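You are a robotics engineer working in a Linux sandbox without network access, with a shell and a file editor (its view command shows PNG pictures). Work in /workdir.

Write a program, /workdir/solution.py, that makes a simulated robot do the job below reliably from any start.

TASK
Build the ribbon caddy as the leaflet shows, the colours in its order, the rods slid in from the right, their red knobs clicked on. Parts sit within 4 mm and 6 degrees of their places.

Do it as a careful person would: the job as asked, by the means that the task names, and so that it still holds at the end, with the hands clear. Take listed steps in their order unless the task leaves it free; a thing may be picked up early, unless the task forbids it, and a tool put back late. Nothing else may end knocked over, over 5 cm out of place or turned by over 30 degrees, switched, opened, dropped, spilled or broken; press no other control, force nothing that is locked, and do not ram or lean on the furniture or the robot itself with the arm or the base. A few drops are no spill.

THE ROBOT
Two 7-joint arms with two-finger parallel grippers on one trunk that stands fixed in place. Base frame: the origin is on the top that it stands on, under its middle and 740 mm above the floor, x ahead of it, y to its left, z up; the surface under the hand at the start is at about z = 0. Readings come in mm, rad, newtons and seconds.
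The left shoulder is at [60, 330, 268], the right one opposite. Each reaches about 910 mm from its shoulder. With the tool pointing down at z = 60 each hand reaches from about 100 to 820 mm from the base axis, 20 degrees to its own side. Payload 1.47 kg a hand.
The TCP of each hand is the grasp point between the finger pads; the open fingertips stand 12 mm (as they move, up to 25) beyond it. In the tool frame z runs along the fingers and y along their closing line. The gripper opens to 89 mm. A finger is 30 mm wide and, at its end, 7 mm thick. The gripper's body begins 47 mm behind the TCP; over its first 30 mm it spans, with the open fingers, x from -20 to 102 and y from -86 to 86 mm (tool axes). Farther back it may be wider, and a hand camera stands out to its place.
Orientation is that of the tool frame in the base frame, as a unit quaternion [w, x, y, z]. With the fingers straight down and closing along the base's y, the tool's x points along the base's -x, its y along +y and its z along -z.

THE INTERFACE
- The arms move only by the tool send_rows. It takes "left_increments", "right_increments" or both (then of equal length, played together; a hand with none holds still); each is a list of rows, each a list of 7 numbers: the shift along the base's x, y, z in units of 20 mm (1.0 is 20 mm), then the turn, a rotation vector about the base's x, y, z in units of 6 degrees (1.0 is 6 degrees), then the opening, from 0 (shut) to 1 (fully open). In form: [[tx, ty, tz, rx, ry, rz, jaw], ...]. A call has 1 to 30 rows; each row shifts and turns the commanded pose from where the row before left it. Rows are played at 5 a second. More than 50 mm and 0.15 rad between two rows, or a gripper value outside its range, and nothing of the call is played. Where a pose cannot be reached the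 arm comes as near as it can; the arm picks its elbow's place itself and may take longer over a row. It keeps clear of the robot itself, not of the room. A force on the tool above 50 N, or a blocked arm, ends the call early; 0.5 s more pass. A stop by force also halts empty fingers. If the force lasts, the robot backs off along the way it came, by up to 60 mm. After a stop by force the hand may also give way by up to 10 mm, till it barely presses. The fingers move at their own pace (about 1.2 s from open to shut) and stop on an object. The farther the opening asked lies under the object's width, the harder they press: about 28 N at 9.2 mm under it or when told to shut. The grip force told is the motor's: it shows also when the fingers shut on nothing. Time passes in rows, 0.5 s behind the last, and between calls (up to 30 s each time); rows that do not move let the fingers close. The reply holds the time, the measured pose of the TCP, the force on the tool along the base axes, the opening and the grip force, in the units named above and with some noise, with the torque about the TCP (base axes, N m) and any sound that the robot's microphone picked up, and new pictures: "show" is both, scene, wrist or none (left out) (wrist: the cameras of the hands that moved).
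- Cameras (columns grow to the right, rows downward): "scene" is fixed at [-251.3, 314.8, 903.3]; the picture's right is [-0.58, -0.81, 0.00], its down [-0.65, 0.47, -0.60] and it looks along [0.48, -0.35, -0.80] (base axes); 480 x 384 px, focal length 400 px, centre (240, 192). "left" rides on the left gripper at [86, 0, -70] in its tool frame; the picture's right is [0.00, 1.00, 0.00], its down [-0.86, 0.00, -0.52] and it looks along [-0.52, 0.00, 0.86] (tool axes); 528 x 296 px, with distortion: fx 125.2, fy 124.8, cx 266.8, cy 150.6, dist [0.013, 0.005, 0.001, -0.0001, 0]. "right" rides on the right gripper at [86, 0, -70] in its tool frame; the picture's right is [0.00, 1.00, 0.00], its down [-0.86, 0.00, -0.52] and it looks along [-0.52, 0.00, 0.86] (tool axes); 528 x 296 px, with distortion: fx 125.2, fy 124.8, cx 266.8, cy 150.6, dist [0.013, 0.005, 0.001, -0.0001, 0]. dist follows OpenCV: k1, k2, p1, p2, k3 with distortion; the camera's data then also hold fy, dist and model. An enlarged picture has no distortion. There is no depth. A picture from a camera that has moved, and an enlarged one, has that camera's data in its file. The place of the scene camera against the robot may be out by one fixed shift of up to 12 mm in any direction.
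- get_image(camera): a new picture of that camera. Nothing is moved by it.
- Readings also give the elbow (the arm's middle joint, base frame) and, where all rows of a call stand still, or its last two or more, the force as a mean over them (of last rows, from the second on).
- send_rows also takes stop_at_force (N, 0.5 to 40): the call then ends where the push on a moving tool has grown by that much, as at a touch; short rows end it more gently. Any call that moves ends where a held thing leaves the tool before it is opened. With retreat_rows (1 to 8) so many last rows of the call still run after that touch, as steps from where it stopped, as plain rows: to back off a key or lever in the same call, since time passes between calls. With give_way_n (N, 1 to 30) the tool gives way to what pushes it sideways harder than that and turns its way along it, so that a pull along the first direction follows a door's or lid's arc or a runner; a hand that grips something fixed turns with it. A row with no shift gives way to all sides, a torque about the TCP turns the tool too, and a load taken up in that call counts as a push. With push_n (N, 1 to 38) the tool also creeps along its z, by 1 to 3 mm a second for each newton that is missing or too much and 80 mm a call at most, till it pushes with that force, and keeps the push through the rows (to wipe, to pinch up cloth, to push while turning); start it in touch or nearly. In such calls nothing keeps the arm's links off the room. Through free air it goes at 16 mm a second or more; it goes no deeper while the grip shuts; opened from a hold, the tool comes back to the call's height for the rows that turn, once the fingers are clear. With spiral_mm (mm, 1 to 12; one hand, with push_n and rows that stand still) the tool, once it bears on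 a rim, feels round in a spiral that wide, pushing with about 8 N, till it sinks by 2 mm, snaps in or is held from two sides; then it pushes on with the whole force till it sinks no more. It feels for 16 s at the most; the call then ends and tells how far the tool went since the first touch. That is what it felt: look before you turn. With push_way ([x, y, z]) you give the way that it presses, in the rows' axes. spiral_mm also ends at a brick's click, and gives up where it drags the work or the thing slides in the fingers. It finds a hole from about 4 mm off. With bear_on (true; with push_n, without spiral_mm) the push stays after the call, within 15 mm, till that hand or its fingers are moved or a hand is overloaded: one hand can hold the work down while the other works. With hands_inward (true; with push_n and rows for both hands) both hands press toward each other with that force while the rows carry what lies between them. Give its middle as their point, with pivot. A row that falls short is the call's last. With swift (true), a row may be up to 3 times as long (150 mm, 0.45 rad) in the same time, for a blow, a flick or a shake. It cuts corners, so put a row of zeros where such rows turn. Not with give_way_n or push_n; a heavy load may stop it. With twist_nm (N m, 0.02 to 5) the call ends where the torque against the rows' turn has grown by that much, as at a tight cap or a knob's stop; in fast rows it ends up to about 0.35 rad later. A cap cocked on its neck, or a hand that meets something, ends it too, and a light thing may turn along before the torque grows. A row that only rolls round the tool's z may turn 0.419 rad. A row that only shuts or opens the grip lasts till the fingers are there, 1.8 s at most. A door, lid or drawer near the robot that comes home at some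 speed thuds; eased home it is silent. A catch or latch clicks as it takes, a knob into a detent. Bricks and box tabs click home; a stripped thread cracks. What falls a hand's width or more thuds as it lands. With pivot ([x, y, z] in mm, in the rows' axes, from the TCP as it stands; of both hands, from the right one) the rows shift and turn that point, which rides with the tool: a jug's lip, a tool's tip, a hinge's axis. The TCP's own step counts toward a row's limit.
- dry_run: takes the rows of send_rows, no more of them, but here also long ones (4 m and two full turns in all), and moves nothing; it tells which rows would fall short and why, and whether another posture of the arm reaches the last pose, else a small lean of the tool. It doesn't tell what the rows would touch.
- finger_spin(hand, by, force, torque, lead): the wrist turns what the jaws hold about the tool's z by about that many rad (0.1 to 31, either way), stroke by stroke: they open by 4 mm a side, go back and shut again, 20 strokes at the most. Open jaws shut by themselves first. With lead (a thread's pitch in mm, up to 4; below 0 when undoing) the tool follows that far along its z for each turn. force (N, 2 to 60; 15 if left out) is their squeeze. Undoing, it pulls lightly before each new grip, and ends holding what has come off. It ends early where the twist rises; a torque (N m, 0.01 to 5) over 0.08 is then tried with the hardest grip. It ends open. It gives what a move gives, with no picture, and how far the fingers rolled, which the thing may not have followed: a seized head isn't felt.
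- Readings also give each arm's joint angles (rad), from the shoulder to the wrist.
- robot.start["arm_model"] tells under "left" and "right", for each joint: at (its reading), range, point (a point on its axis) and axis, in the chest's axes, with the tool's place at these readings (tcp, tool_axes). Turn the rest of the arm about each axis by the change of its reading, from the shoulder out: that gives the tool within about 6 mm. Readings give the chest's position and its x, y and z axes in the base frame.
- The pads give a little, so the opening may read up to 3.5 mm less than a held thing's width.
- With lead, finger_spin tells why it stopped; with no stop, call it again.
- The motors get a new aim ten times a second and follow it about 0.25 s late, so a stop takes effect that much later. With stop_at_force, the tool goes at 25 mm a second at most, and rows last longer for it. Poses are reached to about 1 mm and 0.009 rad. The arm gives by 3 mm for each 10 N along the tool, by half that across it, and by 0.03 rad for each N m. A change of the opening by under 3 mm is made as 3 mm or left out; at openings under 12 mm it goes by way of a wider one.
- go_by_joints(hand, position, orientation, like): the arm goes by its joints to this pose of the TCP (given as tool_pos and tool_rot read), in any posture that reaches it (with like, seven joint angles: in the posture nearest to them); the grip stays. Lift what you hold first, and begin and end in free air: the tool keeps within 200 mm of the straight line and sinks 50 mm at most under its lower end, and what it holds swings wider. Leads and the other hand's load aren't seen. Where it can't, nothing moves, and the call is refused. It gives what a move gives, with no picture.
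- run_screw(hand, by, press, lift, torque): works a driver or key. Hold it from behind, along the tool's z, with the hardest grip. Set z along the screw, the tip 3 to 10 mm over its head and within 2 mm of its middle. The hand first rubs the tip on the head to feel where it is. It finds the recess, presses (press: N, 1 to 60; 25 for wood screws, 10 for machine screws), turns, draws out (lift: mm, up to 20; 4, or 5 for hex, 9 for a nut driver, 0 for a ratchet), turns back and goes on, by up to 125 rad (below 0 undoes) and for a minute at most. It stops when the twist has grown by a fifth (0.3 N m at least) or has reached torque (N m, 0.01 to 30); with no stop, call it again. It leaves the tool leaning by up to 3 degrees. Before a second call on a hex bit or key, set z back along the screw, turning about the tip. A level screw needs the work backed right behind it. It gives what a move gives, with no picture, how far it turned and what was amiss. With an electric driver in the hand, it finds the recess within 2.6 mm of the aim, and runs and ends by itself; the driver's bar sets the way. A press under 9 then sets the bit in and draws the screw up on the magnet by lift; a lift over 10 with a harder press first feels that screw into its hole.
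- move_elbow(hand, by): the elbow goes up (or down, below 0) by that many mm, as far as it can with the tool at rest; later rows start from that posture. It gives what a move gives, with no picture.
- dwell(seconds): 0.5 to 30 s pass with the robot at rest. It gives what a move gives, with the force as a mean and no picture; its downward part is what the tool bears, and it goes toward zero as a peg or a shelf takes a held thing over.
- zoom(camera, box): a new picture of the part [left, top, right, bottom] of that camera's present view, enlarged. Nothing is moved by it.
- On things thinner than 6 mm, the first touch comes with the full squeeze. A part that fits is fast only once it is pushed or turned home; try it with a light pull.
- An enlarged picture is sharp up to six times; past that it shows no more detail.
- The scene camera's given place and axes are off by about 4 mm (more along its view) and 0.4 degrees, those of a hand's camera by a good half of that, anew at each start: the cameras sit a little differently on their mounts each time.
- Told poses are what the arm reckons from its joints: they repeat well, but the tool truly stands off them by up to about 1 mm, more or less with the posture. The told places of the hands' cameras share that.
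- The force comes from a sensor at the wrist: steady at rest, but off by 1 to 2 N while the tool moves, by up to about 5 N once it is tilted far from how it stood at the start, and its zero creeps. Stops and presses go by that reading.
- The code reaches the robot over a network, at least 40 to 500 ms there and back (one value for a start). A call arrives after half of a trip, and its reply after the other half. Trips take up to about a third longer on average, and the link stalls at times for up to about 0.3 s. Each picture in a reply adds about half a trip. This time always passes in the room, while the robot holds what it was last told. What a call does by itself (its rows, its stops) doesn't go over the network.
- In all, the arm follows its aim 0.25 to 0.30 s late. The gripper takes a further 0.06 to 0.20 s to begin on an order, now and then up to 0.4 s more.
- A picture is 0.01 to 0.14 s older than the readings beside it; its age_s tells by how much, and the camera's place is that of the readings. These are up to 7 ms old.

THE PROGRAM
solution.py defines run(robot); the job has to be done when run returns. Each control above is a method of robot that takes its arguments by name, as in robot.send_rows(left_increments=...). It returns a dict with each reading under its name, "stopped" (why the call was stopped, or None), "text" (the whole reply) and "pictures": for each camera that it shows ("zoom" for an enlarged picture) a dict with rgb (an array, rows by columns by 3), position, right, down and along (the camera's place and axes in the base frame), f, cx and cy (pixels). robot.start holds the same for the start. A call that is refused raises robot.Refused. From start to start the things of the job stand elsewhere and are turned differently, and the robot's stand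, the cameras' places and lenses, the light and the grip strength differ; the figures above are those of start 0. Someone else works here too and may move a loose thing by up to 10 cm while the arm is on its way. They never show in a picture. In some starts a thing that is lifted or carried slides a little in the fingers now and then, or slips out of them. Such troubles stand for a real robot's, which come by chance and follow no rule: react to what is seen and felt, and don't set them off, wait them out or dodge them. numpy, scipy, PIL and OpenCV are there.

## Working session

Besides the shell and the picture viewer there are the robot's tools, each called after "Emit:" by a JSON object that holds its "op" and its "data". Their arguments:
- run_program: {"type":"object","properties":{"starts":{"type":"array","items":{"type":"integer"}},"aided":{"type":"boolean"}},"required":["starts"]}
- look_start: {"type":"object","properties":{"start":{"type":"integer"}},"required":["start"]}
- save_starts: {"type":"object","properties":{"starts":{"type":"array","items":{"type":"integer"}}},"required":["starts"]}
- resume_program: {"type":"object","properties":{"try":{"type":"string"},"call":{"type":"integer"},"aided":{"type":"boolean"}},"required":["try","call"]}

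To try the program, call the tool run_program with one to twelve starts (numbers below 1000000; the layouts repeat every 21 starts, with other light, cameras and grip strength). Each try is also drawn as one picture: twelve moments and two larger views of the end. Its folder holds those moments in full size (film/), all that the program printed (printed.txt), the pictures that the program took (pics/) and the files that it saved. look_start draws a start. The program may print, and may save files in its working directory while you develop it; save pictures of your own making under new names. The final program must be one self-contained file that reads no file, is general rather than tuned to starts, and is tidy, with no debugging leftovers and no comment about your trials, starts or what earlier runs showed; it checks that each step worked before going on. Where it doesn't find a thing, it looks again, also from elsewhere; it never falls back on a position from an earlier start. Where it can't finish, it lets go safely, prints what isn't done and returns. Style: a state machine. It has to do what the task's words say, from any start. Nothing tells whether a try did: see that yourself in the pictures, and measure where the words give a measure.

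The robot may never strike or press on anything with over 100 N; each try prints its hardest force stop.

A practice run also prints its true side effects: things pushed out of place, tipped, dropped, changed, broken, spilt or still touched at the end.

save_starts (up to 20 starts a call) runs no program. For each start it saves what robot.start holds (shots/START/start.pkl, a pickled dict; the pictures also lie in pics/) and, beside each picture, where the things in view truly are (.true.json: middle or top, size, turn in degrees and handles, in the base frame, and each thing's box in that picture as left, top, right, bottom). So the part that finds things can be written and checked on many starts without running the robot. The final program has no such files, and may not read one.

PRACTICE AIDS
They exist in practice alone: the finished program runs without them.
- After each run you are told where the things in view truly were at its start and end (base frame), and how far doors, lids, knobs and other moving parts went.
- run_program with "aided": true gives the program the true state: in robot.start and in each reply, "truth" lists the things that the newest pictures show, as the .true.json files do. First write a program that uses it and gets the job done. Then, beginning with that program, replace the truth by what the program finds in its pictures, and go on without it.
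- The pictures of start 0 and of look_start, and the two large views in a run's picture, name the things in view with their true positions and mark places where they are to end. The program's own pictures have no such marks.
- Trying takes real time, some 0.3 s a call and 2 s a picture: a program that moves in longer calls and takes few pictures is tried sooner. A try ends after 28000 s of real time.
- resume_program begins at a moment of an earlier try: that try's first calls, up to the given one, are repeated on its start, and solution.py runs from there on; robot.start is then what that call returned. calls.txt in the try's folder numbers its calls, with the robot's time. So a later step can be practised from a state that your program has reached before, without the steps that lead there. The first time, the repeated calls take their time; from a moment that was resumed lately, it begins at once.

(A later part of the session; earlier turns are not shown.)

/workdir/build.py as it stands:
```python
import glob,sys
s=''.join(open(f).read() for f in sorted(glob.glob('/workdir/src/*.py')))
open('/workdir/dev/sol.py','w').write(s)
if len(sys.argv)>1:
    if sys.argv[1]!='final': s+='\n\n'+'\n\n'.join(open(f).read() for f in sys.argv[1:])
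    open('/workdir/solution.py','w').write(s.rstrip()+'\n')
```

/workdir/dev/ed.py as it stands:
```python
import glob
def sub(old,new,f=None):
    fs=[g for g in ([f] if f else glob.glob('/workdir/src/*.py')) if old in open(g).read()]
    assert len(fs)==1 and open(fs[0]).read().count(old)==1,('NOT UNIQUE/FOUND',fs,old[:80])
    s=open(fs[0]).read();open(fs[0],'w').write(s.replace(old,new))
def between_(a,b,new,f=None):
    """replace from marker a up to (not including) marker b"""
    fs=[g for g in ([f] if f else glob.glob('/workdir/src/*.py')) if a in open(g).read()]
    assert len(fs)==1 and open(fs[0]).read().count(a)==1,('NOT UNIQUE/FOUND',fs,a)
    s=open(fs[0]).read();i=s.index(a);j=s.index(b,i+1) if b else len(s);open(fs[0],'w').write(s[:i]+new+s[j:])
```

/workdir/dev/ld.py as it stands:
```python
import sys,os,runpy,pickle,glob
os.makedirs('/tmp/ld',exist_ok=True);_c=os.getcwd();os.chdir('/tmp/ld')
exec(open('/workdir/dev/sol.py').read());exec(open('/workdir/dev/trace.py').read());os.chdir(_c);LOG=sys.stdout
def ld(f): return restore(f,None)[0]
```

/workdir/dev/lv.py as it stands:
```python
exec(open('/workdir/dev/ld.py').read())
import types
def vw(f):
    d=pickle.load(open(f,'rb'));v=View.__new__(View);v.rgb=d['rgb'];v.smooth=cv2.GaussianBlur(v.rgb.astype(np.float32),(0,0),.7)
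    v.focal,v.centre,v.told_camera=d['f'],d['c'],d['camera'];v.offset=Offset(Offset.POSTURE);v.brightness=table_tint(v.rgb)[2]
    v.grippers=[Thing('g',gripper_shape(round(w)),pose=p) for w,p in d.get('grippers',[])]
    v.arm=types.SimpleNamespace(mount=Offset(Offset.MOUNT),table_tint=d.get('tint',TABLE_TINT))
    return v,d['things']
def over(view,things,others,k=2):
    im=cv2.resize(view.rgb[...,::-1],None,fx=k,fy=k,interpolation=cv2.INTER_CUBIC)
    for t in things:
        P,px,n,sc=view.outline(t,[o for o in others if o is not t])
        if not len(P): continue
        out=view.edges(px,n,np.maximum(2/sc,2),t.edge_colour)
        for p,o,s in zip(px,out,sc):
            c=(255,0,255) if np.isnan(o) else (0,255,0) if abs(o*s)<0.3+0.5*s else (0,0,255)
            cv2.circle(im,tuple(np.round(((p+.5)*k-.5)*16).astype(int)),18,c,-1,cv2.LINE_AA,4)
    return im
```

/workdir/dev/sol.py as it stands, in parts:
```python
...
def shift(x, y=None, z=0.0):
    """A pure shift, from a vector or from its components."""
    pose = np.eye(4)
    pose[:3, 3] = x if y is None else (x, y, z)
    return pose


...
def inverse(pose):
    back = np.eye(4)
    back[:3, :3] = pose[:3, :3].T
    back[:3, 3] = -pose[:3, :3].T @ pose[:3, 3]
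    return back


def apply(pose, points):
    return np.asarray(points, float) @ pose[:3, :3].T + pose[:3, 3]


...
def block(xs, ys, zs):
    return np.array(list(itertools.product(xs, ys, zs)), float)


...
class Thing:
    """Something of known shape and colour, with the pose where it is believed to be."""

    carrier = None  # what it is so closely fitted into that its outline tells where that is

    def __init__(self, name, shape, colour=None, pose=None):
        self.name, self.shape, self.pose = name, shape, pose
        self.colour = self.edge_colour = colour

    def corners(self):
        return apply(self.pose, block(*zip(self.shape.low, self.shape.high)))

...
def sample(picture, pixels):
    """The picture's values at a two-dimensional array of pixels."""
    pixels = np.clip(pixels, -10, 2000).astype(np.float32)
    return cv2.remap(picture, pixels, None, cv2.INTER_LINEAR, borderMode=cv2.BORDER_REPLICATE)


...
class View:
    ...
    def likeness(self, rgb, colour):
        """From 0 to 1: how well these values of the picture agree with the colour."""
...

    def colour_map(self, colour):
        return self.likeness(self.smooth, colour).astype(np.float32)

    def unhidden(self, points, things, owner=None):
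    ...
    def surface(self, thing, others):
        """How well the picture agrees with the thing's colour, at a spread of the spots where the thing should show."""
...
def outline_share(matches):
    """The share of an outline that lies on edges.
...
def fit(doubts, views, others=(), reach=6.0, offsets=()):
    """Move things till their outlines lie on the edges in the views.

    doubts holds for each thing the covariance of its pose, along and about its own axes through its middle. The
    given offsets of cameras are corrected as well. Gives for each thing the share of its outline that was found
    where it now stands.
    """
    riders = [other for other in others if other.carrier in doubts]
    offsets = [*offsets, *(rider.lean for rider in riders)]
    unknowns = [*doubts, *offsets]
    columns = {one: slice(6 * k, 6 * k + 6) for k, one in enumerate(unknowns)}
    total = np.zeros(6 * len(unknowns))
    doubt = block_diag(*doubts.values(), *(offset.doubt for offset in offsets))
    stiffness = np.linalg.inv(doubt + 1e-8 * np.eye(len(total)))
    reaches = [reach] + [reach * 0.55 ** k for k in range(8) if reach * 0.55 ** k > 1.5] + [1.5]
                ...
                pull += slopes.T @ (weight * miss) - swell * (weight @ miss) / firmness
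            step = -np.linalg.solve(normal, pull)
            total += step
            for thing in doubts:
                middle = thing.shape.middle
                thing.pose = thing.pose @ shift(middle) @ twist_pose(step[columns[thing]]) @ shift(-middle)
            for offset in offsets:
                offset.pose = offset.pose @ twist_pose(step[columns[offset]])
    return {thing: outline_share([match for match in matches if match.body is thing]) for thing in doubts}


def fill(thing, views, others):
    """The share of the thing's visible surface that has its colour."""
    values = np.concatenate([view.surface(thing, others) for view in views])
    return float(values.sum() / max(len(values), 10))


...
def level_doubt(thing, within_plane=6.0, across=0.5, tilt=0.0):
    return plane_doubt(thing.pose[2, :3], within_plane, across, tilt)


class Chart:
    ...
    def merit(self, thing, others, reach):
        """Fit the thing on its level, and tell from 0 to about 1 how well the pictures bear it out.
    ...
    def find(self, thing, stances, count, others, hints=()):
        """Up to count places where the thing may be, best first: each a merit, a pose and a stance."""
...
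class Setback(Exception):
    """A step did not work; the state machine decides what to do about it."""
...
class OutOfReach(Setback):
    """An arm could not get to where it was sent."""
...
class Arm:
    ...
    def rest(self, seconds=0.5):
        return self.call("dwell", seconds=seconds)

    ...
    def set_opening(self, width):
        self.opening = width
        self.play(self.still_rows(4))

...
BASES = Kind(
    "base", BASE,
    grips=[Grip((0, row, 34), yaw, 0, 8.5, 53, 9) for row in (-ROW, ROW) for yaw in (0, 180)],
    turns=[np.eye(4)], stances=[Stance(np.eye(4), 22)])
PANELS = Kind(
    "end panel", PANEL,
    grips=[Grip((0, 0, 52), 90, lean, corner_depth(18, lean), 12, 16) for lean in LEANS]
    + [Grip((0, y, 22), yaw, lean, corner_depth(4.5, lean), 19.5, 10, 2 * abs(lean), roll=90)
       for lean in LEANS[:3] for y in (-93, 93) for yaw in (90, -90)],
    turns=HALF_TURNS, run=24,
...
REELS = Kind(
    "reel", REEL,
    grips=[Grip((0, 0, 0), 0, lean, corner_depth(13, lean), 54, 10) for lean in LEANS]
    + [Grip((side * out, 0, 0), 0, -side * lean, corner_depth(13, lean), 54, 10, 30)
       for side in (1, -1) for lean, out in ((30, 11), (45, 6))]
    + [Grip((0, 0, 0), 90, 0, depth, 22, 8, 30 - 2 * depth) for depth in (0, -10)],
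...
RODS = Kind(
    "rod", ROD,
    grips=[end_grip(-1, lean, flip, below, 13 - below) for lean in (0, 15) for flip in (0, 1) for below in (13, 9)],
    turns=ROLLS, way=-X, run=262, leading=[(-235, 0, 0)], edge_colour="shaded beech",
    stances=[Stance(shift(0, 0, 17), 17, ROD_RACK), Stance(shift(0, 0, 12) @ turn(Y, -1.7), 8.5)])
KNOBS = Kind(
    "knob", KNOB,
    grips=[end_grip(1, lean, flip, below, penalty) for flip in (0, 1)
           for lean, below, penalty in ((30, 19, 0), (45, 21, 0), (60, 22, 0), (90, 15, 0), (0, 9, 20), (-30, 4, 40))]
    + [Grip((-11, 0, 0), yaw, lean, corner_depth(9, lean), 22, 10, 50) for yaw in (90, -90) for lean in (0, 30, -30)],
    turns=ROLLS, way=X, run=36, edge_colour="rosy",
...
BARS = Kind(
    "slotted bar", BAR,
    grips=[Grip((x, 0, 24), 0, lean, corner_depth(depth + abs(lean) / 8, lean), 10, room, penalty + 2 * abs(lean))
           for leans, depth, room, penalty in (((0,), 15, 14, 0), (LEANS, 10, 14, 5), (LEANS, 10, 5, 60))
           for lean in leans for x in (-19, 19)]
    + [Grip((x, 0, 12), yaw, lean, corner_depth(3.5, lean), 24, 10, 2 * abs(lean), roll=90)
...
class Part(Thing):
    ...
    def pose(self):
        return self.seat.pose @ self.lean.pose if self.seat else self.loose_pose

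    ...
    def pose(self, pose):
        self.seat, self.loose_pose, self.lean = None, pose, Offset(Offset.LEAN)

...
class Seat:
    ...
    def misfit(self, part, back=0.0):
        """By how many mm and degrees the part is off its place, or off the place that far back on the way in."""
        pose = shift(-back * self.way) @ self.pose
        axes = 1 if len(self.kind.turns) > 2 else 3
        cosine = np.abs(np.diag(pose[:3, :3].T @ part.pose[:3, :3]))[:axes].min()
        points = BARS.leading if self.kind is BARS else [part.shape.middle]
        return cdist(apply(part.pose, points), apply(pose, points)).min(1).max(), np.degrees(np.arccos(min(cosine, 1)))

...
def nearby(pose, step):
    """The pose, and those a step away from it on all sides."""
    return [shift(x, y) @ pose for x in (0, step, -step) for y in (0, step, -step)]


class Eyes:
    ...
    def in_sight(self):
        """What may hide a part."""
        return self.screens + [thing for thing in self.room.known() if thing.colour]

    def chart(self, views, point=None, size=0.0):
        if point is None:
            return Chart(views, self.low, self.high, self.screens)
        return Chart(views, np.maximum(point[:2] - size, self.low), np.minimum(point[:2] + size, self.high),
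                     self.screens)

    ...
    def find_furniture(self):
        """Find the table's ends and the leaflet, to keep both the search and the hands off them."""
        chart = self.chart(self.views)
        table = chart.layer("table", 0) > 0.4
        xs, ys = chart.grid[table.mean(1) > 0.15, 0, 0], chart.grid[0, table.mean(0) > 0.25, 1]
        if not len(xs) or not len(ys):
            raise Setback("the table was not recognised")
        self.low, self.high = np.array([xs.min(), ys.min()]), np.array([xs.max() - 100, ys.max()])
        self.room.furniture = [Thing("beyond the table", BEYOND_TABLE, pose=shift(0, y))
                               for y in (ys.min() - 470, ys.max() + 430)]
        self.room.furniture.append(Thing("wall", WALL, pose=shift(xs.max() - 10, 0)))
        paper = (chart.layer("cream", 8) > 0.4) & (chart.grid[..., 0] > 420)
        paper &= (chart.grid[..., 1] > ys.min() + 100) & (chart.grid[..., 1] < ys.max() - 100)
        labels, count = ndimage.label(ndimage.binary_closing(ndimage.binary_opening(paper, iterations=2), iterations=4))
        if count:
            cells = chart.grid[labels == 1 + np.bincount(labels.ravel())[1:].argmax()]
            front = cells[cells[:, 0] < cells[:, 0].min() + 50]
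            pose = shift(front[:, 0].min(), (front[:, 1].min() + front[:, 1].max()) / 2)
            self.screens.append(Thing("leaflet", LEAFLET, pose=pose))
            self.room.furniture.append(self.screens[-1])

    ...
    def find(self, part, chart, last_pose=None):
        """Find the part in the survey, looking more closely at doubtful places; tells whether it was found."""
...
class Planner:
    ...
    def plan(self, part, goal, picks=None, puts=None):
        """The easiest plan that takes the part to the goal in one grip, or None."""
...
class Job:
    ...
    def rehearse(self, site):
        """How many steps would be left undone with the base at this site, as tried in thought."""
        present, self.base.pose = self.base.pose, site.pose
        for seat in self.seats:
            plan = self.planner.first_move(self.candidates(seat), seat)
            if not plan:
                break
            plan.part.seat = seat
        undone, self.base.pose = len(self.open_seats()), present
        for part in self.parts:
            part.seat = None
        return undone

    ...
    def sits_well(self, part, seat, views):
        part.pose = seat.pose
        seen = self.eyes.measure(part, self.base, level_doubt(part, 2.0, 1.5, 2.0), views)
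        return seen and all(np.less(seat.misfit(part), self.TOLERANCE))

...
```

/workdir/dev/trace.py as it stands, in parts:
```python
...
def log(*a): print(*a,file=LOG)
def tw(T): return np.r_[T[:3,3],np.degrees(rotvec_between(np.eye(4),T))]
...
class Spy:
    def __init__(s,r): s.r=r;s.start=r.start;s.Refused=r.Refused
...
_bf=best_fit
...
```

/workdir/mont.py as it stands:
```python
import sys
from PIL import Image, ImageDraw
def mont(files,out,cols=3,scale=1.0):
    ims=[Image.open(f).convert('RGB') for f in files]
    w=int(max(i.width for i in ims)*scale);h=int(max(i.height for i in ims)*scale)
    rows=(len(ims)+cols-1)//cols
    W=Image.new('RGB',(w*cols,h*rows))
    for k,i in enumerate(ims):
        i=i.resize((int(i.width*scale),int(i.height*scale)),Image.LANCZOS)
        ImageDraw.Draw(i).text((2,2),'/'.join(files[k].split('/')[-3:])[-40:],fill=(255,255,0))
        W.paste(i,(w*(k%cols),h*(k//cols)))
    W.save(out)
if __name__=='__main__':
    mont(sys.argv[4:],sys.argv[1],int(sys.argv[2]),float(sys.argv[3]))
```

```bash
cd /workdir && grep -n -B12 -A14 '!! REVIEW' runs/049_start85/log.txt | cut -c1-230; grep -n -B6 -A8 '!! ALIGN' runs/049_start91/log.txt | cut -c1-200; grep -h -B1 '!! ALIGN' runs/049_start90/log.txt runs/049_start85/log.txt| cut -c1-200
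```

```text
425-   slide search cpu 4 [-0.87 -0.25  0.95  0.01  0.32 -0.1 ]
426-   measure base 0.96 [ 0.24 -0.12 -0.19 -0.    0.05  0.03] part 0.70 fill 0.52 [-0.41 -0.05  0.07  0.01 -0.08  0.05] rel [ -1.49 -80.43  74.42] lean [ 0.  -0.2] d [173, 174]
427-[739 1292s] LOWER
428-   feel left 5 N short 7.7 off [ 0.57  0.27 -7.66  0.    0.    0.  ] F [-1.4  0.3  1.4] M [-0.02 -0.01  0.02] w 10.1
429-   feel left 5 N short 6.7 off [-0.74 -0.12 -6.67  0.    0.    0.  ] F [0.3 0.1 0.4] M [0.   0.04 0.03] w 10.1
430-   feel left 5 N short 0.5 off [-0.39 -0.   -0.47 -0.24  0.08 -0.33] F [-0.5  0.2  0.2] M [0.06 0.   0.03] w 10.1
431-   feel left 5 N short -0.2 off [ 0.22  0.1  -0.2   0.16 -0.16  0.  ] F [0.3 1.  0.9] M [ 0.15 -0.03 -0.02] w 10.1
432-   feel left 5 N short 12.3 off [ -0.01  -0.82 -12.29  -0.08  -0.24   0.16] F [0.1 1.1 0.9] M [ 0.   -0.02  0.01] w 10.1
433-   feel left 5 N short 12.1 off [ -0.16  -0.1  -12.08   0.     0.     0.  ] F [0.  1.6 1.1] M [-0.05  0.02  0.02] w 10.1
434-   TEXT 750 send_rows stopped in row 10 (left hand): it sank and bears again, or is held from two sides; the commanded pose is now the measured one ['the left tool went since the first touch: [-0.9, 1.1, -6.8]']
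435-[753 1318s] REVIEW
436-   measure base 0.77 [-3.69  0.05 -0.72  0.01 -0.01 -0.05] part 0.88 fill 0.67 [ 0.39 -0.8  -0.86  0.46 -0.01 -0.1 ] rel [  4.15 -80.83  27.88] lean [-7.3  3. ] d [175, 176]
437:  !! REVIEW the slotted bar does not sit in its seat
438-   truth slotted bar [0.27 0.31 0.15] 89.0 0
439-[759 1325s] RECOVER
440-[759 1325s] SURVEY
441-   find base 14 0.06 [233. 279.  22.] s0 | 0.01 [ 364. -378.   22.] s0
442-   find base 2 0.61 [316.  22.  22.] s0
443-   find base 4 0.54 [315.  21.  23.] s0
444-   cpu 32
445-[818 1418s] FIND_PARTS
446-   find slotted bar 14 0.25 [ 427. -381.    5.] s1 | 0.16 [ 448. -360.   12.] s0
447-   find slotted bar 2 0.03 [ 423. -144.    5.] s1
448-   find slotted bar 4 0.07 [ 304. -140.    5.] s1
449-   cpu 16
450-[830 1461s] CHOOSE
451-[830 1461s] REVIEW
118-   feel left 8 N short 0.8 off [-0.47  0.1  -0.75  0.04 -0.11 -0.16] F [0.  1.3 1.1] M [-0.2  -0.06  0.08] w 64.4
119-   confirm pink reel -1.00 fill -1.00 [0. 0. 0. 0. 0. 0.] d 39
120-[230 467s] CARRY
121-   REFUSED go_by_joints it found no way there; nothing moved [ 0.84  0.    0.03  2.36 -0.81  0.07  2.48]
122-[238 484s] ALIGN
123-   confirm base 0.40 fill 0.92 [ 0.68 -1.22  0.01  0.   -0.   -0.08] d 40
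124:  !! ALIGN the base is not where it had been seen
125-[239 484s] RECOVER
126-[239 484s] SURVEY
127-[285 553s] FIND_PARTS
128-[285 553s] CHOOSE
129-[285 553s] CARRY
130-[290 570s] ALIGN
131-   confirm base 0.96 fill 0.92 [-0.14 -0.81 -0.19  0.   -0.   -0.12] d 41
132-   feel left 6 N short -0.1 off [0.15 0.08 0.04 0.09 0.03 0.06] F [-0.3  0.1  1.1] M [ 0.02 -0.11  0.03] w 54.1
   measure base 0.96 [ 0.21 -0.01  0.15  0.1  -0.04  0.08] part 0.96 fill 0.99 [ 0.03  0.09  0.03  0.   -0.07  0.08] rel [-80.39  38.04  92.2 ] lean [ 0.6 -0.5] d [25, 26]
  !! ALIGN the blue reel has slid in the fingers
--
   measure base 1.00 [-0.08 -0.    0.06 -0.01 -0.01  0.  ] part 0.95 fill 0.99 [ 0.1   0.04  0.09  0.    0.02 -0.05] rel [-5.95 38.03 92.88] lean [ 0.6 -0.2] d [44, 45]
  !! ALIGN the pink reel has slid in the fingers
--
   measure base 0.95 [ 0.34 -0.01  0.06 -0.03 -0.04  0.12] part 1.00 fill 0.95 [-0.13  0.36 -0.1  -0.   -0.03  0.03] rel [ 41.85 -40.64  89.88] lean [ 0.2 -0.3] d [95, 96]
  !! ALIGN the green reel has slid in the fingers
--
   measure base 0.97 [-0.3   0.05 -0.53 -0.06 -0.19 -0.02] part 0.70 fill 0.94 [ 0.    0.09  0.13  0.01 -0.   -0.01] rel [-77.53  43.09  87.64] lean [ 0.2 -0.1] d [25, 26]
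  !! ALIGN the blue reel has slid in the fingers
--
   measure base 0.91 [ 0.59  0.3   0.31  0.    0.05 -0.04] part 0.98 fill 0.99 [ 0.03 -0.13 -0.14 -0.   -0.    0.01] rel [ 0.42 44.48 86.84] lean [-0.  -0.1] d [44, 45]
  !! ALIGN the pink reel has slid in the fingers
--
   measure base 0.88 [-0.17 -0.17  0.18  0.07  0.05  0.01] part 0.77 fill 0.90 [ 0.09 -0.05 -0.02  0.01  0.01  0.01] rel [ 38.17 -49.53  81.38] lean [-0.3 -0.3] d [95, 96]
  !! ALIGN the green reel has slid in the fingers
--
   measure base 0.91 [-0.38  0.53 -0.59 -0.05 -0.03  0.1 ] part 0.68 fill 0.98 [-0.02  0.18 -0.13  0.01 -0.   -0.02] rel [ 38.78 -46.1   88.69] lean [-0.1 -0.3] d [98, 99]
  !! ALIGN the green reel has slid in the fingers
--
   measure base 0.94 [-0.41 -0.36 -0.3  -0.12  0.06  0.03] part 0.89 fill 0.74 [-0.02 -0.03 -0.04 -0.   -0.02  0.01] rel [380.05 -38.41  56.41] lean [-0.1 -0.4] d [128, 129, 130, 131, 132]
  !! ALIGN the rod has slid in the fingers
```

```bash
cd /workdir && cat src/45_find.py; python3 mont.py /tmp/m.png 2 0.7 runs/049_start99/d174.jpg runs/049_start99/d175.jpg runs/049_start85/d175.jpg runs/049_start85/d176.jpg runs/049_start91/d040.jpg runs/049_start99/d125.jpg
```

```text
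# ---------------------------------------------------------------------------
# Finding things on the table
# ---------------------------------------------------------------------------

def plane_doubt(normal, within_plane, across, tilt, turns=True):
    """The doubt, along and about a thing's axes, if it can only slide and turn in the plane with this normal."""
    along = np.outer(normal, normal)
    flat = np.eye(3) - along
    twist = within_plane if turns else tilt
    return block_diag(within_plane ** 2 * flat + across ** 2 * along, tilt ** 2 * flat + twist ** 2 * along)


def slide_doubt(part, spread):
    return plane_doubt(part.in_hand[1, :3], spread, 0.5, 0.5, part.is_long())


def level_doubt(thing, within_plane=6.0, across=0.5, tilt=0.0):
    return plane_doubt(thing.pose[2, :3], within_plane, across, tilt)


class Chart:
    """A map of part of the table as from above, merged from several views."""

    CELL = 2.0

    def __init__(self, views, low, high, screens=()):
        """The screens are things that hide the table and are left out of the map."""
        self.views = views
        self.grid = np.mgrid[low[0]:high[0]:self.CELL, low[1]:high[1]:self.CELL, 0:1][..., 0].transpose(1, 2, 0)
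        self.open = [view.open_pixels(screens) for view in views]

    def layer(self, colour, height):
        """How much each cell looks like the colour in all the views, were it at this height."""
        points = self.grid + height * Z
        total, weights = np.zeros(points.shape[:2]), np.full(points.shape[:2], 1e-4)
        for view, open_pixels in zip(self.views, self.open):
            pixels = np.clip(view.project(points)[0], -10, 2000).astype(np.float32)
            weight = cv2.remap(open_pixels, pixels, None, cv2.INTER_NEAREST)
            weight = weight * unit(points - place(view.camera))[..., 2] ** 4
            total += weight * sample(view.colour_map(colour), pixels)
            weights += weight
        return (total / weights).astype(np.float32) ** 2

    def spots(self, thing, stance, count, others):
        """The poses, best first, where a slice through the thing in this stance best matches its colour."""
        shape, height, centred = thing.shape, stance.height, stance.centred(thing.shape)
        layer = self.layer(thing.colour, height)
        for other in others:
            if other.colour and other is not thing:
                corners = (other.corners() - self.grid[0, 0])[:, 1::-1] / self.CELL
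                cv2.fillConvexPoly(layer, cv2.convexHull(corners.round().astype(np.int32)), 0)
        half = int(shape.radius / self.CELL) + 8
        cells = np.mgrid[-half:half + 1, -half:half + 1, 0:1][..., 0].transpose(1, 2, 0) * self.CELL + height * Z
        inside = shape.holds(apply(inverse(centred), cells))
        away = ndimage.distance_transform_edt(~inside) * self.CELL
        ring = (away > 3) & (away < 13)
        stencil = (inside / inside.sum() - 0.7 * ring / ring.sum()).astype(np.float32)
        best, best_yaw = np.zeros_like(layer), np.zeros_like(layer)
        for yaw in np.arange(0, 180, np.clip(300 / shape.radius, 2.5, 15)):
            turned = cv2.warpAffine(stencil, cv2.getRotationMatrix2D((half, half), yaw, 1), stencil.shape)
            score = cv2.filter2D(layer, -1, turned, borderType=cv2.BORDER_CONSTANT)
            best_yaw[score > best] = yaw
            best = np.maximum(best, score)
        spots = []
        yaws = (0, 180) if shape.radius > 50 else (0, 40, -40, 90, 180)
        while len(spots) < len(yaws) * count and best.max() > 0.15:
            cell = np.unravel_index(best.argmax(), best.shape)
            level = flat_pose(*self.grid[cell][:2], best_yaw[cell])
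            spots += [level @ turn(Z, yaw) @ centred for yaw in yaws]
            extent = np.abs(cells[inside][:, :2]).max(0) + 8
            best[(np.abs(apply(inverse(level), self.grid)[..., :2]) < extent).all(-1)] = 0
        return spots

    def nearest_views(self, point):
        showing = [view for view in self.views if view.shows(view.project(point)[0])]
        return sorted(showing, key=lambda view: np.linalg.norm(place(view.camera) - point))[:3]

    def merit(self, thing, others, reach):
        """Fit the thing on its level, and tell from 0 to about 1 how well the pictures bear it out.

        It counts for more in line with another of its sort, as in a tray: a shadow may look like a black reel.
        """
        views = self.nearest_views(thing.middle())
        if not views:
            return 0.0
        merit = fit({thing: level_doubt(thing)}, views, others, reach)[thing] * fill(thing, views, others)
        in_line = any(np.linalg.norm(place(inverse(other.pose) @ thing.pose)[1:]) < 4
                      for other in others if other.shape is thing.shape and other is not thing)
        return merit * (1.3 if in_line else 1.0)

    def find(self, thing, stances, count, others, hints=()):
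        """Up to count places where the thing may be, best first: each a merit, a pose and a stance."""
        found, distinct, before, rivals = [], [], thing.pose, [other for other in others if other is not thing]
        guesses = [(pose, stance) for stance in stances for pose in self.spots(thing, stance, count + 2, others)]
        for pose, stance in [*hints, *guesses]:
            thing.pose = pose
            if not thing.overlaps(rivals):
                found.append((self.merit(thing, others, 8), thing.pose, stance))
        thing.pose = before
        for merit, pose, stance in sorted(found, key=lambda entry: -entry[0]):
            rival = Thing(thing.name, thing.shape, pose=pose)
            if not rival.overlaps(rivals):
                distinct.append((merit, pose, stance))
                rivals.append(rival)
        return distinct[:count]

    def find_askew(self, thing, hint, point, others):
        """The merit and the pose of the thing if it lies anyhow near the point, as on top of something else.

        A swarm of poses is bred towards those that put the thing where all the views show its colour. It has to do
        clearly better than the pose that is given as a hint.
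        """
        chance, shape, count, before = np.random.default_rng(0), thing.shape, 4000, thing.pose
        skin = 0.9 * (shape.balls[::1 + len(shape.balls) // 60, :3] - shape.middle)
        likes = [cv2.GaussianBlur(view.colour_map(thing.colour), (0, 0), 1.5) for view in self.views]
        middles, turns = np.tile(point, (count, 1)), Rotation.from_quat(chance.normal(size=(count, 4)))
        for spread in np.geomspace(25, 1.5, 10):
            middles = middles + chance.normal(0, spread, (count, 3))
            turns = Rotation.from_rotvec(chance.normal(0, spread / shape.radius, (count, 3))) * turns
            points = middles[:, None] + skin @ turns.inv().as_matrix()
            score = np.mean([sample(like, view.project(points)[0]) for view, like in zip(self.views, likes)], (0, 2))
            parents = np.repeat(np.argsort(-score - np.minimum(points[..., 2].min(1), 0) / 20), 20)[:count]
            middles, turns = middles[parents], turns[parents]
        found, rivals = [], [other for other in others if other is not thing]
        for guess in [hint, *(shift(middles[k]) @ spin(turns[k].as_rotvec()) @ shift(-shape.middle)
                              for k in range(0, count, count // 10))]:
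            thing.pose = guess
            share = fit({thing: np.diag(np.square([6, 6, 6, 14, 14, 14]))}, self.views, others, 8)[thing]
            found.append((share * fill(thing, self.views, others) * (not thing.overlaps(rivals, 0.3)), thing.pose))
        thing.pose = before
        return max(found, key=lambda entry: entry[0] + 0.1 * (entry is found[0]))
```

View /tmp/m.png

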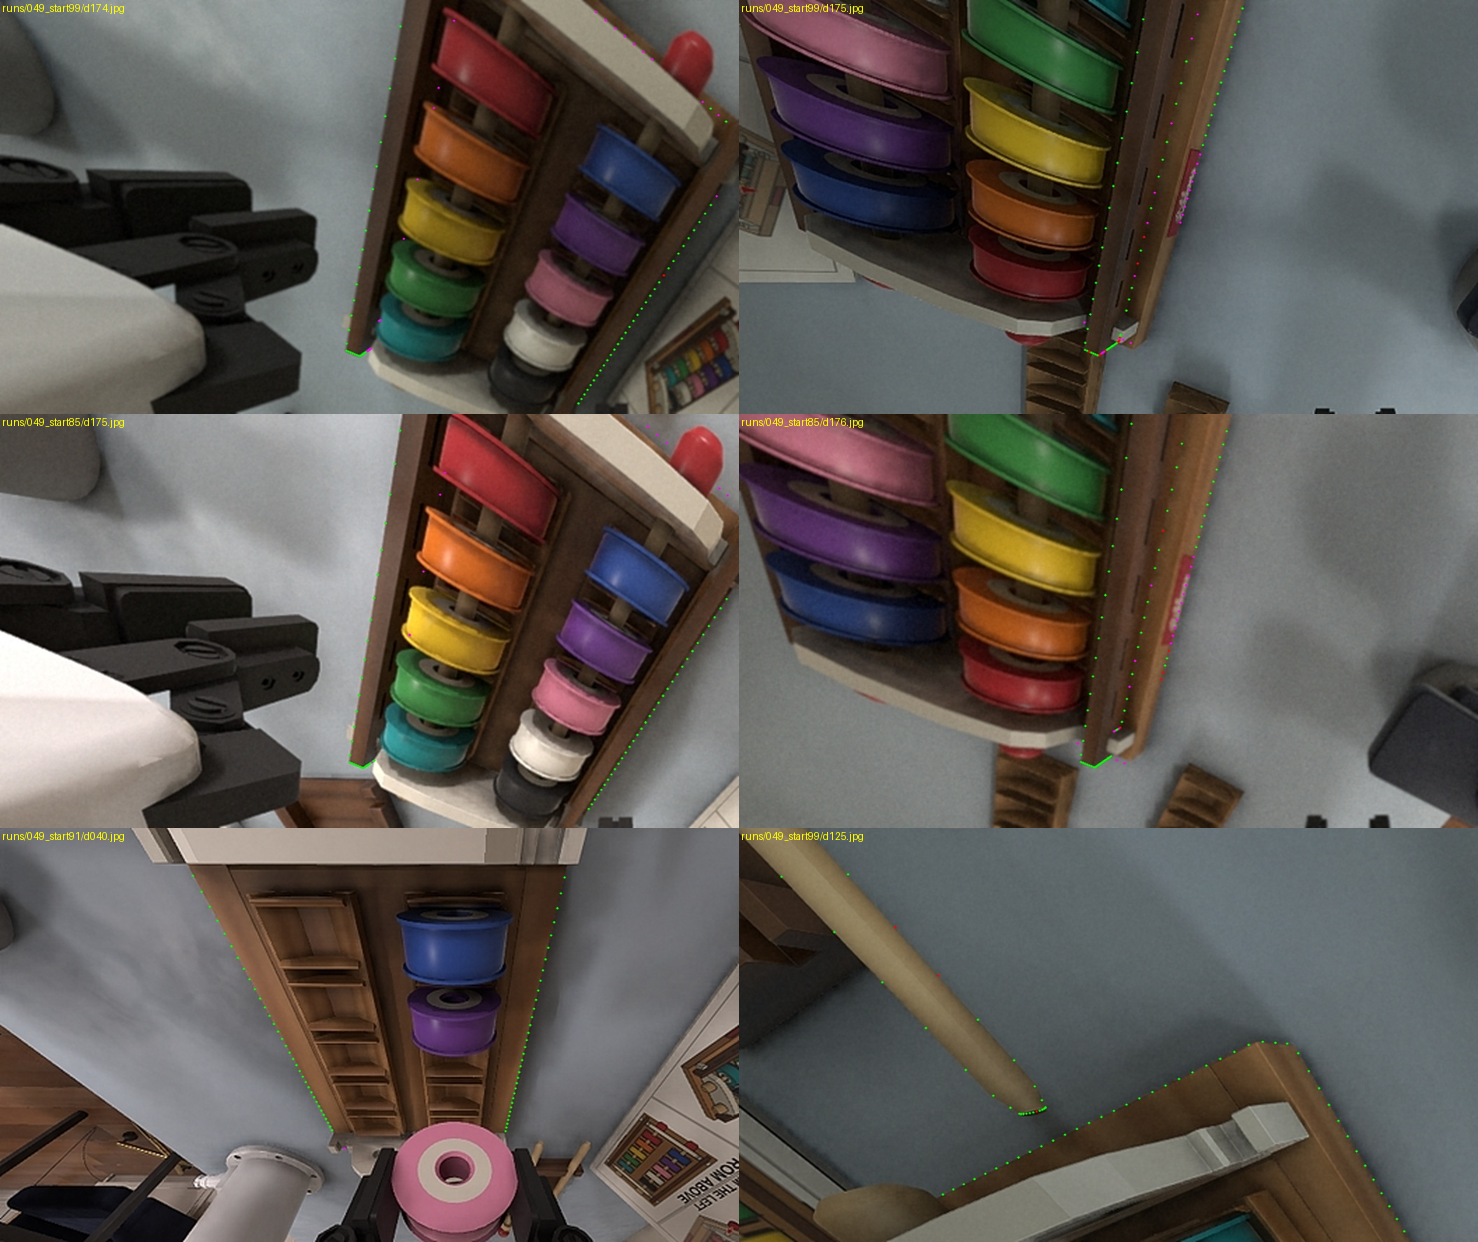

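```bash
cd /workdir && cat > /tmp/e.py <<'E'
exec(open('/workdir/dev/ed.py').read())
sub('''    return {thing: outline_share([match for match in matches if match.body is thing]) for thing in doubts}
''','''    shares = {thing: outline_share([match for match in matches if match.body is thing]) for thing in doubts}
    for rider in riders:
        rider.lean.pose = np.eye(4)
    return shares
''')
sub('''    given offsets of cameras are corrected as well. Gives for each thing the share of its outline that was found
    where it now stands.
''','''    given offsets of cameras are corrected as well, and for the length of the fit a panel may lean in its groove.
    Gives for each thing the share of its outline that was found where it now stands.
''')
sub('''    def colour_map(self, colour):
        return self.likeness(self.smooth, colour).astype(np.float32)
''','''    def colour_map(self, *colours):
        return np.max([self.likeness(self.smooth, colour) for colour in colours], axis=0).astype(np.float32)
''')
sub('''    def layer(self, colour, height):
        """How much each cell looks like the colour in all the views, were it at this height."""
''','''    def layer(self, height, *colours):
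        """How much each cell looks like one of the colours in all the views, were it at this height."""
''')
sub('''            total += weight * sample(view.colour_map(colour), pixels)''','''            total += weight * sample(view.colour_map(*colours), pixels)''')
sub('''        layer = self.layer(thing.colour, height)
        for other in others:
            if other.colour and other is not thing:
''','''        whole = [thing, *(other for other in others if other.seat and other.seat.base is thing)]
        layer = self.layer(height, *{piece.colour for piece in whole})
        for other in others:
            if other.colour and other not in whole:
''')
sub('''        """The poses, best first, where a slice through the thing in this stance best matches its colour."""''',
'''        """The poses, best first, where a slice through the thing in this stance has its colour or its contents'."""''')
sub('chart.layer("table", 0)','chart.layer(0, "table")')
sub('chart.layer("cream", 8)','chart.layer(8, "cream")')
sub('''    carrier = None  # what''','''    seat = None
    carrier = None  # what''')
E
python3 /tmp/e.py; python3 build.py; cat > /tmp/a4.py <<'E'
exec(open('/workdir/dev/lv.py').read())
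for f in sorted(glob.glob('/workdir/runs/0[34]*/s*_FIND_PARTS.pkl')):
    try: job=ld(f)
    except Exception as e: continue
    n=sum(p.seat is not None for p in job.parts)
    if n<2: continue
    for p in job.parts: p.lean.pose=np.eye(4)
    e=job.eyes;b=job.base;p0=b.pose.copy();c=e.chart(e.views)
    m=c.merit(b,e.in_sight(),5);b.pose=shift(50,50)@p0;t0=time.process_time()
    print(f[14:],n,p0[:2,3].round(),'still %.2f'%m,end=' ')
    c.find(b,BASES.stances,2,e.in_sight())
E
time python3 /tmp/a4.py
```

```text
< truncated: earlier output is in /tmp/bash_jobs.1000/189e5098b9b5/stdout >
 0.66    find base 11 0.65 [ 316. -141.   22.] s0
033_start21/s0616_FIND_PARTS.pkl 5 [ 316. -141.] still 0.73    find base 11 0.13 [ 316. -116.   22.] s0
033_start48/s0332_FIND_PARTS.pkl 6 [227. -58.] still 0.84    find base 14 0.85 [227. -58.  24.] s0
033_start48/s0820_FIND_PARTS.pkl 15 [227. -50.] still 0.70    find base 14 0.70 [227. -50.  23.] s0 | 0.04 [250. 251.  22.] s0
033_start53/s0456_FIND_PARTS.pkl 11 [226.   9.] still 0.72    find base 14 0.72 [226.   9.  23.] s0 | 0.02 [271. 340.  22.] s0
033_start53/s0517_FIND_PARTS.pkl 11 [226.   9.] still 0.69    find base 14 0.69 [226.   9.  23.] s0 | 0.01 [293. 349.  22.] s0
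037_start26/s0659_FIND_PARTS.pkl 14 [297.  52.] still 0.63    find base 14 0.64 [297.  53.  21.] s0 | 0.06 [273. 388.  22.] s0
037_start26/s0868_FIND_PARTS.pkl 17 [297.  53.] still 0.51    find base 14 0.59 [297.  53.  22.] s0 | 0.05 [272. 392.  22.] s0
037_start26/s0914_FIND_PARTS.pkl 17 [297.  53.] still 0.53    find base 14 0.60 [297.  53.  22.] s0 | 0.04 [415. 423.  22.] s0
037_start26/s0960_FIND_PARTS.pkl 17 [297.  53.] still 0.49    find base 14 0.53 [297.  53.  22.] s0 | 0.06 [273. 396.  22.] s0
037_start26/s1006_FIND_PARTS.pkl 17 [297.  53.] still 0.50    find base 14 0.53 [297.  53.  22.] s0 | 0.05 [274. 393.  22.] s0
037_start26/s1052_FIND_PARTS.pkl 17 [297.  53.] still 0.57    find base 14 0.59 [297.  53.  22.] s0 | 0.03 [271. 383.  22.] s0
037_start26/s1098_FIND_PARTS.pkl 17 [297.  53.] still 0.47    find base 14 0.52 [297.  53.  22.] s0 | 0.04 [414. 436.  22.] s0
037_start26/s1144_FIND_PARTS.pkl 17 [297.  53.] still 0.49    find base 14 0.50 [297.  53.  21.] s0 | 0.05 [272. 394.  22.] s0
037_start26/s1190_FIND_PARTS.pkl 17 [297.  53.] still 0.54    find base 14 0.57 [296.  53.  22.] s0 | 0.03 [271. 385.  22.] s0
037_start33/s0762_FIND_PARTS.pkl 15 [285.   7.] still 0.68    find base 14 0.69 [285.   7.  22.] s0 | 0.04 [247. 295.  22.] s0
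037_start33/s0818_FIND_PARTS.pkl 15 [285.   7.] still 0.64    find base 14 0.64 [285.   7.  22.] s0 | 0.04 [246. 294.  22.] s0
037_start33/s0864_FIND_PARTS.pkl 15 [285.   7.] still 0.65    find base 14 0.66 [285.   7.  22.] s0 | 0.06 [249. 298.  22.] s0
037_start33/s0910_FIND_PARTS.pkl 15 [285.   7.] still 0.70    find base 14 0.70 [285.   7.  22.] s0 | 0.05 [248. 296.  22.] s0
037_start33/s0956_FIND_PARTS.pkl 15 [285.   7.] still 0.67    find base 14 0.67 [285.   7.  22.] s0 | 0.04 [247. 294.  22.] s0
037_start33/s1002_FIND_PARTS.pkl 15 [285.   7.] still 0.64    find base 14 0.67 [285.   7.  22.] s0 | 0.06 [250. 291.  22.] s0
037_start33/s1048_FIND_PARTS.pkl 15 [285.   7.] still 0.68    find base 14 0.67 [285.   7.  22.] s0 | 0.04 [247. 294.  22.] s0
037_start33/s1094_FIND_PARTS.pkl 15 [285.   7.] still 0.70    find base 14 0.69 [285.   7.  22.] s0 | 0.04 [251. 291.  22.] s0
037_start34/s0206_FIND_PARTS.pkl 2 [ 265. -141.] still 0.92    find base 12 0.92 [ 265. -141.   22.] s0
037_start34/s0287_FIND_PARTS.pkl 2 [ 265. -141.] still 0.93    find base 14 0.93 [ 265. -141.   22.] s0
037_start34/s0341_FIND_PARTS.pkl 2 [ 265. -141.] still 0.90    find base 14 0.92 [ 265. -141.   21.] s0
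037_start34/s0403_FIND_PARTS.pkl 2 [ 265. -141.] still 0.93    find base 14 0.94 [ 265. -141.   21.] s0
037_start35/s0305_FIND_PARTS.pkl 3 [346. -38.] still 0.87    find base 14 0.87 [346. -38.  22.] s0
037_start35/s0361_FIND_PARTS.pkl 3 [346. -38.] still 0.84    find base 14 0.85 [346. -38.  22.] s0
037_start35/s0407_FIND_PARTS.pkl 3 [346. -38.] still 0.85    find base 14 0.85 [346. -38.  22.] s0
037_start35/s0453_FIND_PARTS.pkl 3 [346. -38.] still 0.83    find base 14 0.83 [346. -38.  22.] s0
037_start35/s0499_FIND_PARTS.pkl 3 [346. -38.] still 0.85    find base 14 0.85 [346. -38.  22.] s0
037_start35/s0545_FIND_PARTS.pkl 3 [346. -38.] still 0.85    find base 14 0.85 [346. -38.  22.] s0
037_start48/s0267_FIND_PARTS.pkl 3 [226. -61.] still 0.85    find base 14 0.85 [226. -61.  24.] s0
037_start48/s0325_FIND_PARTS.pkl 3 [226. -60.] still 0.84    find base 14 0.84 [226. -60.  23.] s0
Still running in the background as job /tmp/bash_jobs.1000/189e5098b9b5 (pid 12111).
```

```bash
cd /workdir && kill -- -$(cat /tmp/bash_jobs.1000/189e5098b9b5/pid); sed -i 's/0\[34\]\*/04[79]*/' /tmp/a4.py; python3 /tmp/a4.py; cat > /tmp/a5.py <<'E'
exec(open('/workdir/dev/lv.py').read())
import re
# replay all bar reviews
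for r in sorted(glob.glob('/workdir/runs/04[79]_*')):
    L=open(r+'/log.txt').read().split('\n')
    for i,l in enumerate(L):
        if l.endswith('] REVIEW') and 'slotted bar' in ' '.join(L[i:i+4]):
            call=int(l[1:].split()[0]);ds=eval(L[i+1].split(' d ')[-1])
            f=[f for f in sorted(glob.glob(r+'/s*_ALIGN.pkl')) if int(f.split('/s')[-1][:4])<call][-1]
            job=ld(f);a=job.plan.arm;p=a.load;a.load=None;seat=job.plan.goal;p.pose=seat.pose;b=job.base;p0=b.pose
            for q in job.parts:q.lean.pose=np.eye(4)
            vs=[vw(r+'/d%03d.pkl'%d)[0] for d in ds]
            s=_bf(b,level_doubt(b),nearby(b.pose,12),vs,job.eyes.in_sight(),7)
            LOG=open('/dev/null','w');os.chdir('/tmp/ld');ok=job.sits_well(p,seat,vs)
            print(r[-2:],call,'%.2f'%s[0],tw(inverse(p0)@b.pose)[:2],ok,np.array(seat.misfit(p)),np.array(list(LAST['fit'].values())),flush=True)
E
timeout 450 python3 /tmp/a5.py
```

```text
047_start66/s0322_FIND_PARTS.pkl 6 [255. 131.] still 0.91    find base 14 0.91 [255. 131.  22.] s0
049_start85/s0818_FIND_PARTS.pkl 17 [315.  21.] still 0.45    find base 14 0.17 [323.  21.  23.] s0 | 0.04 [248. 325.  22.] s0
049_start91/s0285_FIND_PARTS.pkl 4 [ 284. -109.] still 0.91    find base 14 0.91 [ 284. -109.   22.] s0
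049_start99/s1012_FIND_PARTS.pkl 17 [346.  61.] still 0.30    find base 14 0.14 [365.  62.  22.] s0 | 0.06 [262. 344.  22.] s0Traceback (most recent call last):
  File "/tmp/a5.py", line 14, in <module>
    LOG=open('/dev/null','w');os.chdir('/tmp/ld');ok=job.sits_well(p,seat,vs)
                                                     ~~~~~~~~~~~~~^^^^^^^^^^^
  File "<string>", line 2324, in sits_well
  File "<string>", line 44, in f
  File "<string>", line 68, in t_measure
  File "<string>", line 17, in dbg
AttributeError: 'types.SimpleNamespace' object has no attribute 'other'
```

```bash
cd /workdir && cat > /tmp/e.py <<'E'
exec(open('/workdir/dev/ed.py').read())
sub('''        whole = [thing, *(other for other in others if other.seat and other.seat.base is thing)]
''','''        whole = thing.with_contents(others)
''')
sub('''    def corners(self):
        return apply(self.pose, block(''','''    def with_contents(self, others):
        """The thing, and those of the others that have a seat in it."""
        return [self, *(other for other in others if other.seat and other.seat.base is self)]

    def corners(self):
        return apply(self.pose, block(''')
sub('''    """The share of the thing's visible surface that has its colour."""
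    values = np.concatenate([view.surface(thing, others) for view in views])
''','''    """The share of the visible surface of the thing and its contents that has the right colour."""
    values = np.concatenate([view.surface(piece, others) for view in views for piece in thing.with_contents(others)])
''')
E
python3 /tmp/e.py; python3 build.py; sed -i '2i dbg=lambda *a:0' /tmp/a5.py; (python3 /tmp/a4.py > /tmp/o1.txt 2>&1 &  timeout 500 python3 /tmp/a5.py; wait); cat /tmp/o1.txt
```

```text
67 708 0.97 [-1.05  0.12] True [0.88 0.35] [0.97 0.73]
67 743 0.89 [0.05 0.09] True [0.42 0.52] [0.89 0.92]
047_start66/s0322_FIND_PARTS.pkl 6 [255. 131.] still 0.95    find base 14 0.95 [255. 131.  22.] s0
049_start85/s0818_FIND_PARTS.pkl 17 [315.  21.] still 0.79    find base 14 0.31 [323.  21.  23.] s0 | 0.00 [248. 325.  22.] s0
049_start91/s0285_FIND_PARTS.pkl 4 [ 284. -109.] still 0.91    find base 14 0.91 [ 284. -109.   22.] s0
049_start99/s1012_FIND_PARTS.pkl 17 [346.  61.] still 0.72    find base 14 0.18 [365.  62.  22.] s0 | 0.01 [261. 344.  22.] s0Traceback (most recent call last):
  File "/tmp/a5.py", line 11, in <module>
    job=ld(f);a=job.plan.arm;p=a.load;a.load=None;seat=job.plan.goal;p.pose=seat.pose;b=job.base;p0=b.pose
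  File "<string>", line 4, in ld
  File "<string>", line 92, in restore
  File "<string>", line 886, in __init__
AttributeError: 'str' object has no attribute 'side'
```

```bash
cd /workdir && cat >> dev/trace.py <<'E'

_oi=OutOfReach.__init__
OutOfReach.__init__=lambda s,a: Setback.__init__(s,a) if isinstance(a,str) else _oi(s,a)
E
sed 's/04\[79\]_/047_/' /tmp/a5.py > /tmp/a5a.py; sed 's/04\[79\]_/049_/' /tmp/a5.py > /tmp/a5b.py; (timeout 550 python3 /tmp/a5a.py > /tmp/o1.txt 2>&1 &  timeout 550 python3 /tmp/a5b.py; wait); cat /tmp/o1.txt
```

```text
01 787 0.96 [0.24 0.51] True [0.88 0.53] [0.96 0.74]
01 821 0.86 [-0.03  0.06] True [0.88 0.24] [0.86 0.86]
84 743 0.89 [-0.19  0.45] True [1.28 0.37] [0.89 0.76]
84 781 0.82 [-0.23 -0.8 ] True [1.1 0.2] [0.82 0.86]
85 714 0.87 [-0.19 -1.6 ] True [1.28 0.33] [0.87 0.82]
85 753 0.86 [ 0.26 -0.32] True [1.14 0.42] [0.85 0.88]
85 830 0.83 [-1.    0.64] True [1.32 1.12] [0.83 0.9 ]
86 680 0.90 [0.46 0.69] True [1.25 0.29] [0.9  0.77]
86 724 0.90 [-0.92 -1.99] True [1.15 0.41] [0.9  0.88]
89 673 0.88 [ 0.41 -1.08] True [0.93 0.41] [0.88 0.81]
89 712 0.87 [-1.17 -1.16] True [0.97 0.25] [0.87 0.91]
90 735 0.93 [-0.    0.01] True [1.03 0.7 ] [0.92 0.73]
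90 773 0.88 [0.69 0.15] True [0.72 0.2 ] [0.88 0.83]
91 820 0.89 [-0.02  2.36] True [0.62 0.21] [0.88 0.78]
91 858 0.85 [ 0.28 -0.42] True [0.84 0.61] [0.84 0.88]
95 699 0.89 [-0.95 -0.47] True [0.79 0.51] [0.89 0.75]
95 738 0.94 [-0.26 -1.43] True [0.56 0.21] [0.93 0.9 ]
97 812 0.86 [-0.47  0.28] True [0.72 0.22] [0.86 0.71]
97 851 0.85 [0.   0.35] True [1.44 0.56] [0.86 0.8 ]
99 852 0.90 [ 0.81 -1.63] True [1.34 0.24] [0.89 0.92]
99 888 0.78 [-0.08  0.85] True [0.52 0.18] [0.84 0.72]
99 1041 0.83 [ 0.07 -0.78] True [0.55 0.21] [0.83 0.92]
67 708 0.97 [-1.05  0.12] True [0.88 0.35] [0.97 0.73]
67 743 0.89 [0.05 0.09] True [0.42 0.52] [0.89 0.92]
71 738 0.95 [ 0.89 -0.35] True [0.93 0.61] [0.95 0.77]
71 786 0.89 [-0.93 -0.25] True [1.45 0.29] [0.9  0.88]
72 808 0.88 [-0.2   0.25] True [0.65 0.34] [0.88 0.78]
72 849 0.88 [-1.58 -1.8 ] True [0.98 0.36] [0.9 0.9]
73 681 0.94 [0.42 0.34] True [0.98 0.28] [0.93 0.82]
73 716 0.90 [ 0.18 -0.54] True [1.7  0.43] [0.89 0.89]
79 672 0.96 [-0.07 -0.43] True [0.8  0.35] [0.97 0.73]
79 713 0.90 [0.26 0.29] True [1.1  0.58] [0.9  0.93]
81 670 0.86 [0.23 1.15] True [1.38 0.34] [0.88 0.8 ]
81 707 0.86 [ 0.23 -0.11] True [0.43 0.46] [0.85 0.87]
82 892 0.89 [-0.24  0.5 ] True [0.55 0.25] [0.89 0.87]
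82 927 0.89 [ 0.76 -1.02] True [0.51 0.28] [0.89 0.88]
```

```bash
cd /workdir && cat > dev/xdrop.py <<'E'
def hook(job,robot):
    rng=np.random.default_rng(int(abs(robot.start['left_tool_pos'][0])*10))
    todo={PANELS:rng.integers(2),REELS:rng.integers(10),RODS:rng.integers(2),KNOBS:rng.integers(2),BARS:rng.integers(2)}
    old=Job.grasp
    def grasp(self):
        r=old(self);k=self.plan.part.kind
        if k in todo:
            todo[k]-=1
            if todo[k]==-1:
                a=self.plan.arm;log('  DROP',self.plan.part.name)
                a.set_opening(a.width+8);a.rest(1);a.set_opening(0)
        return r
    Job.grasp=grasp
E
python3 build.py dev/trace.py dev/xdrop.py
```

```text
(no output)
```

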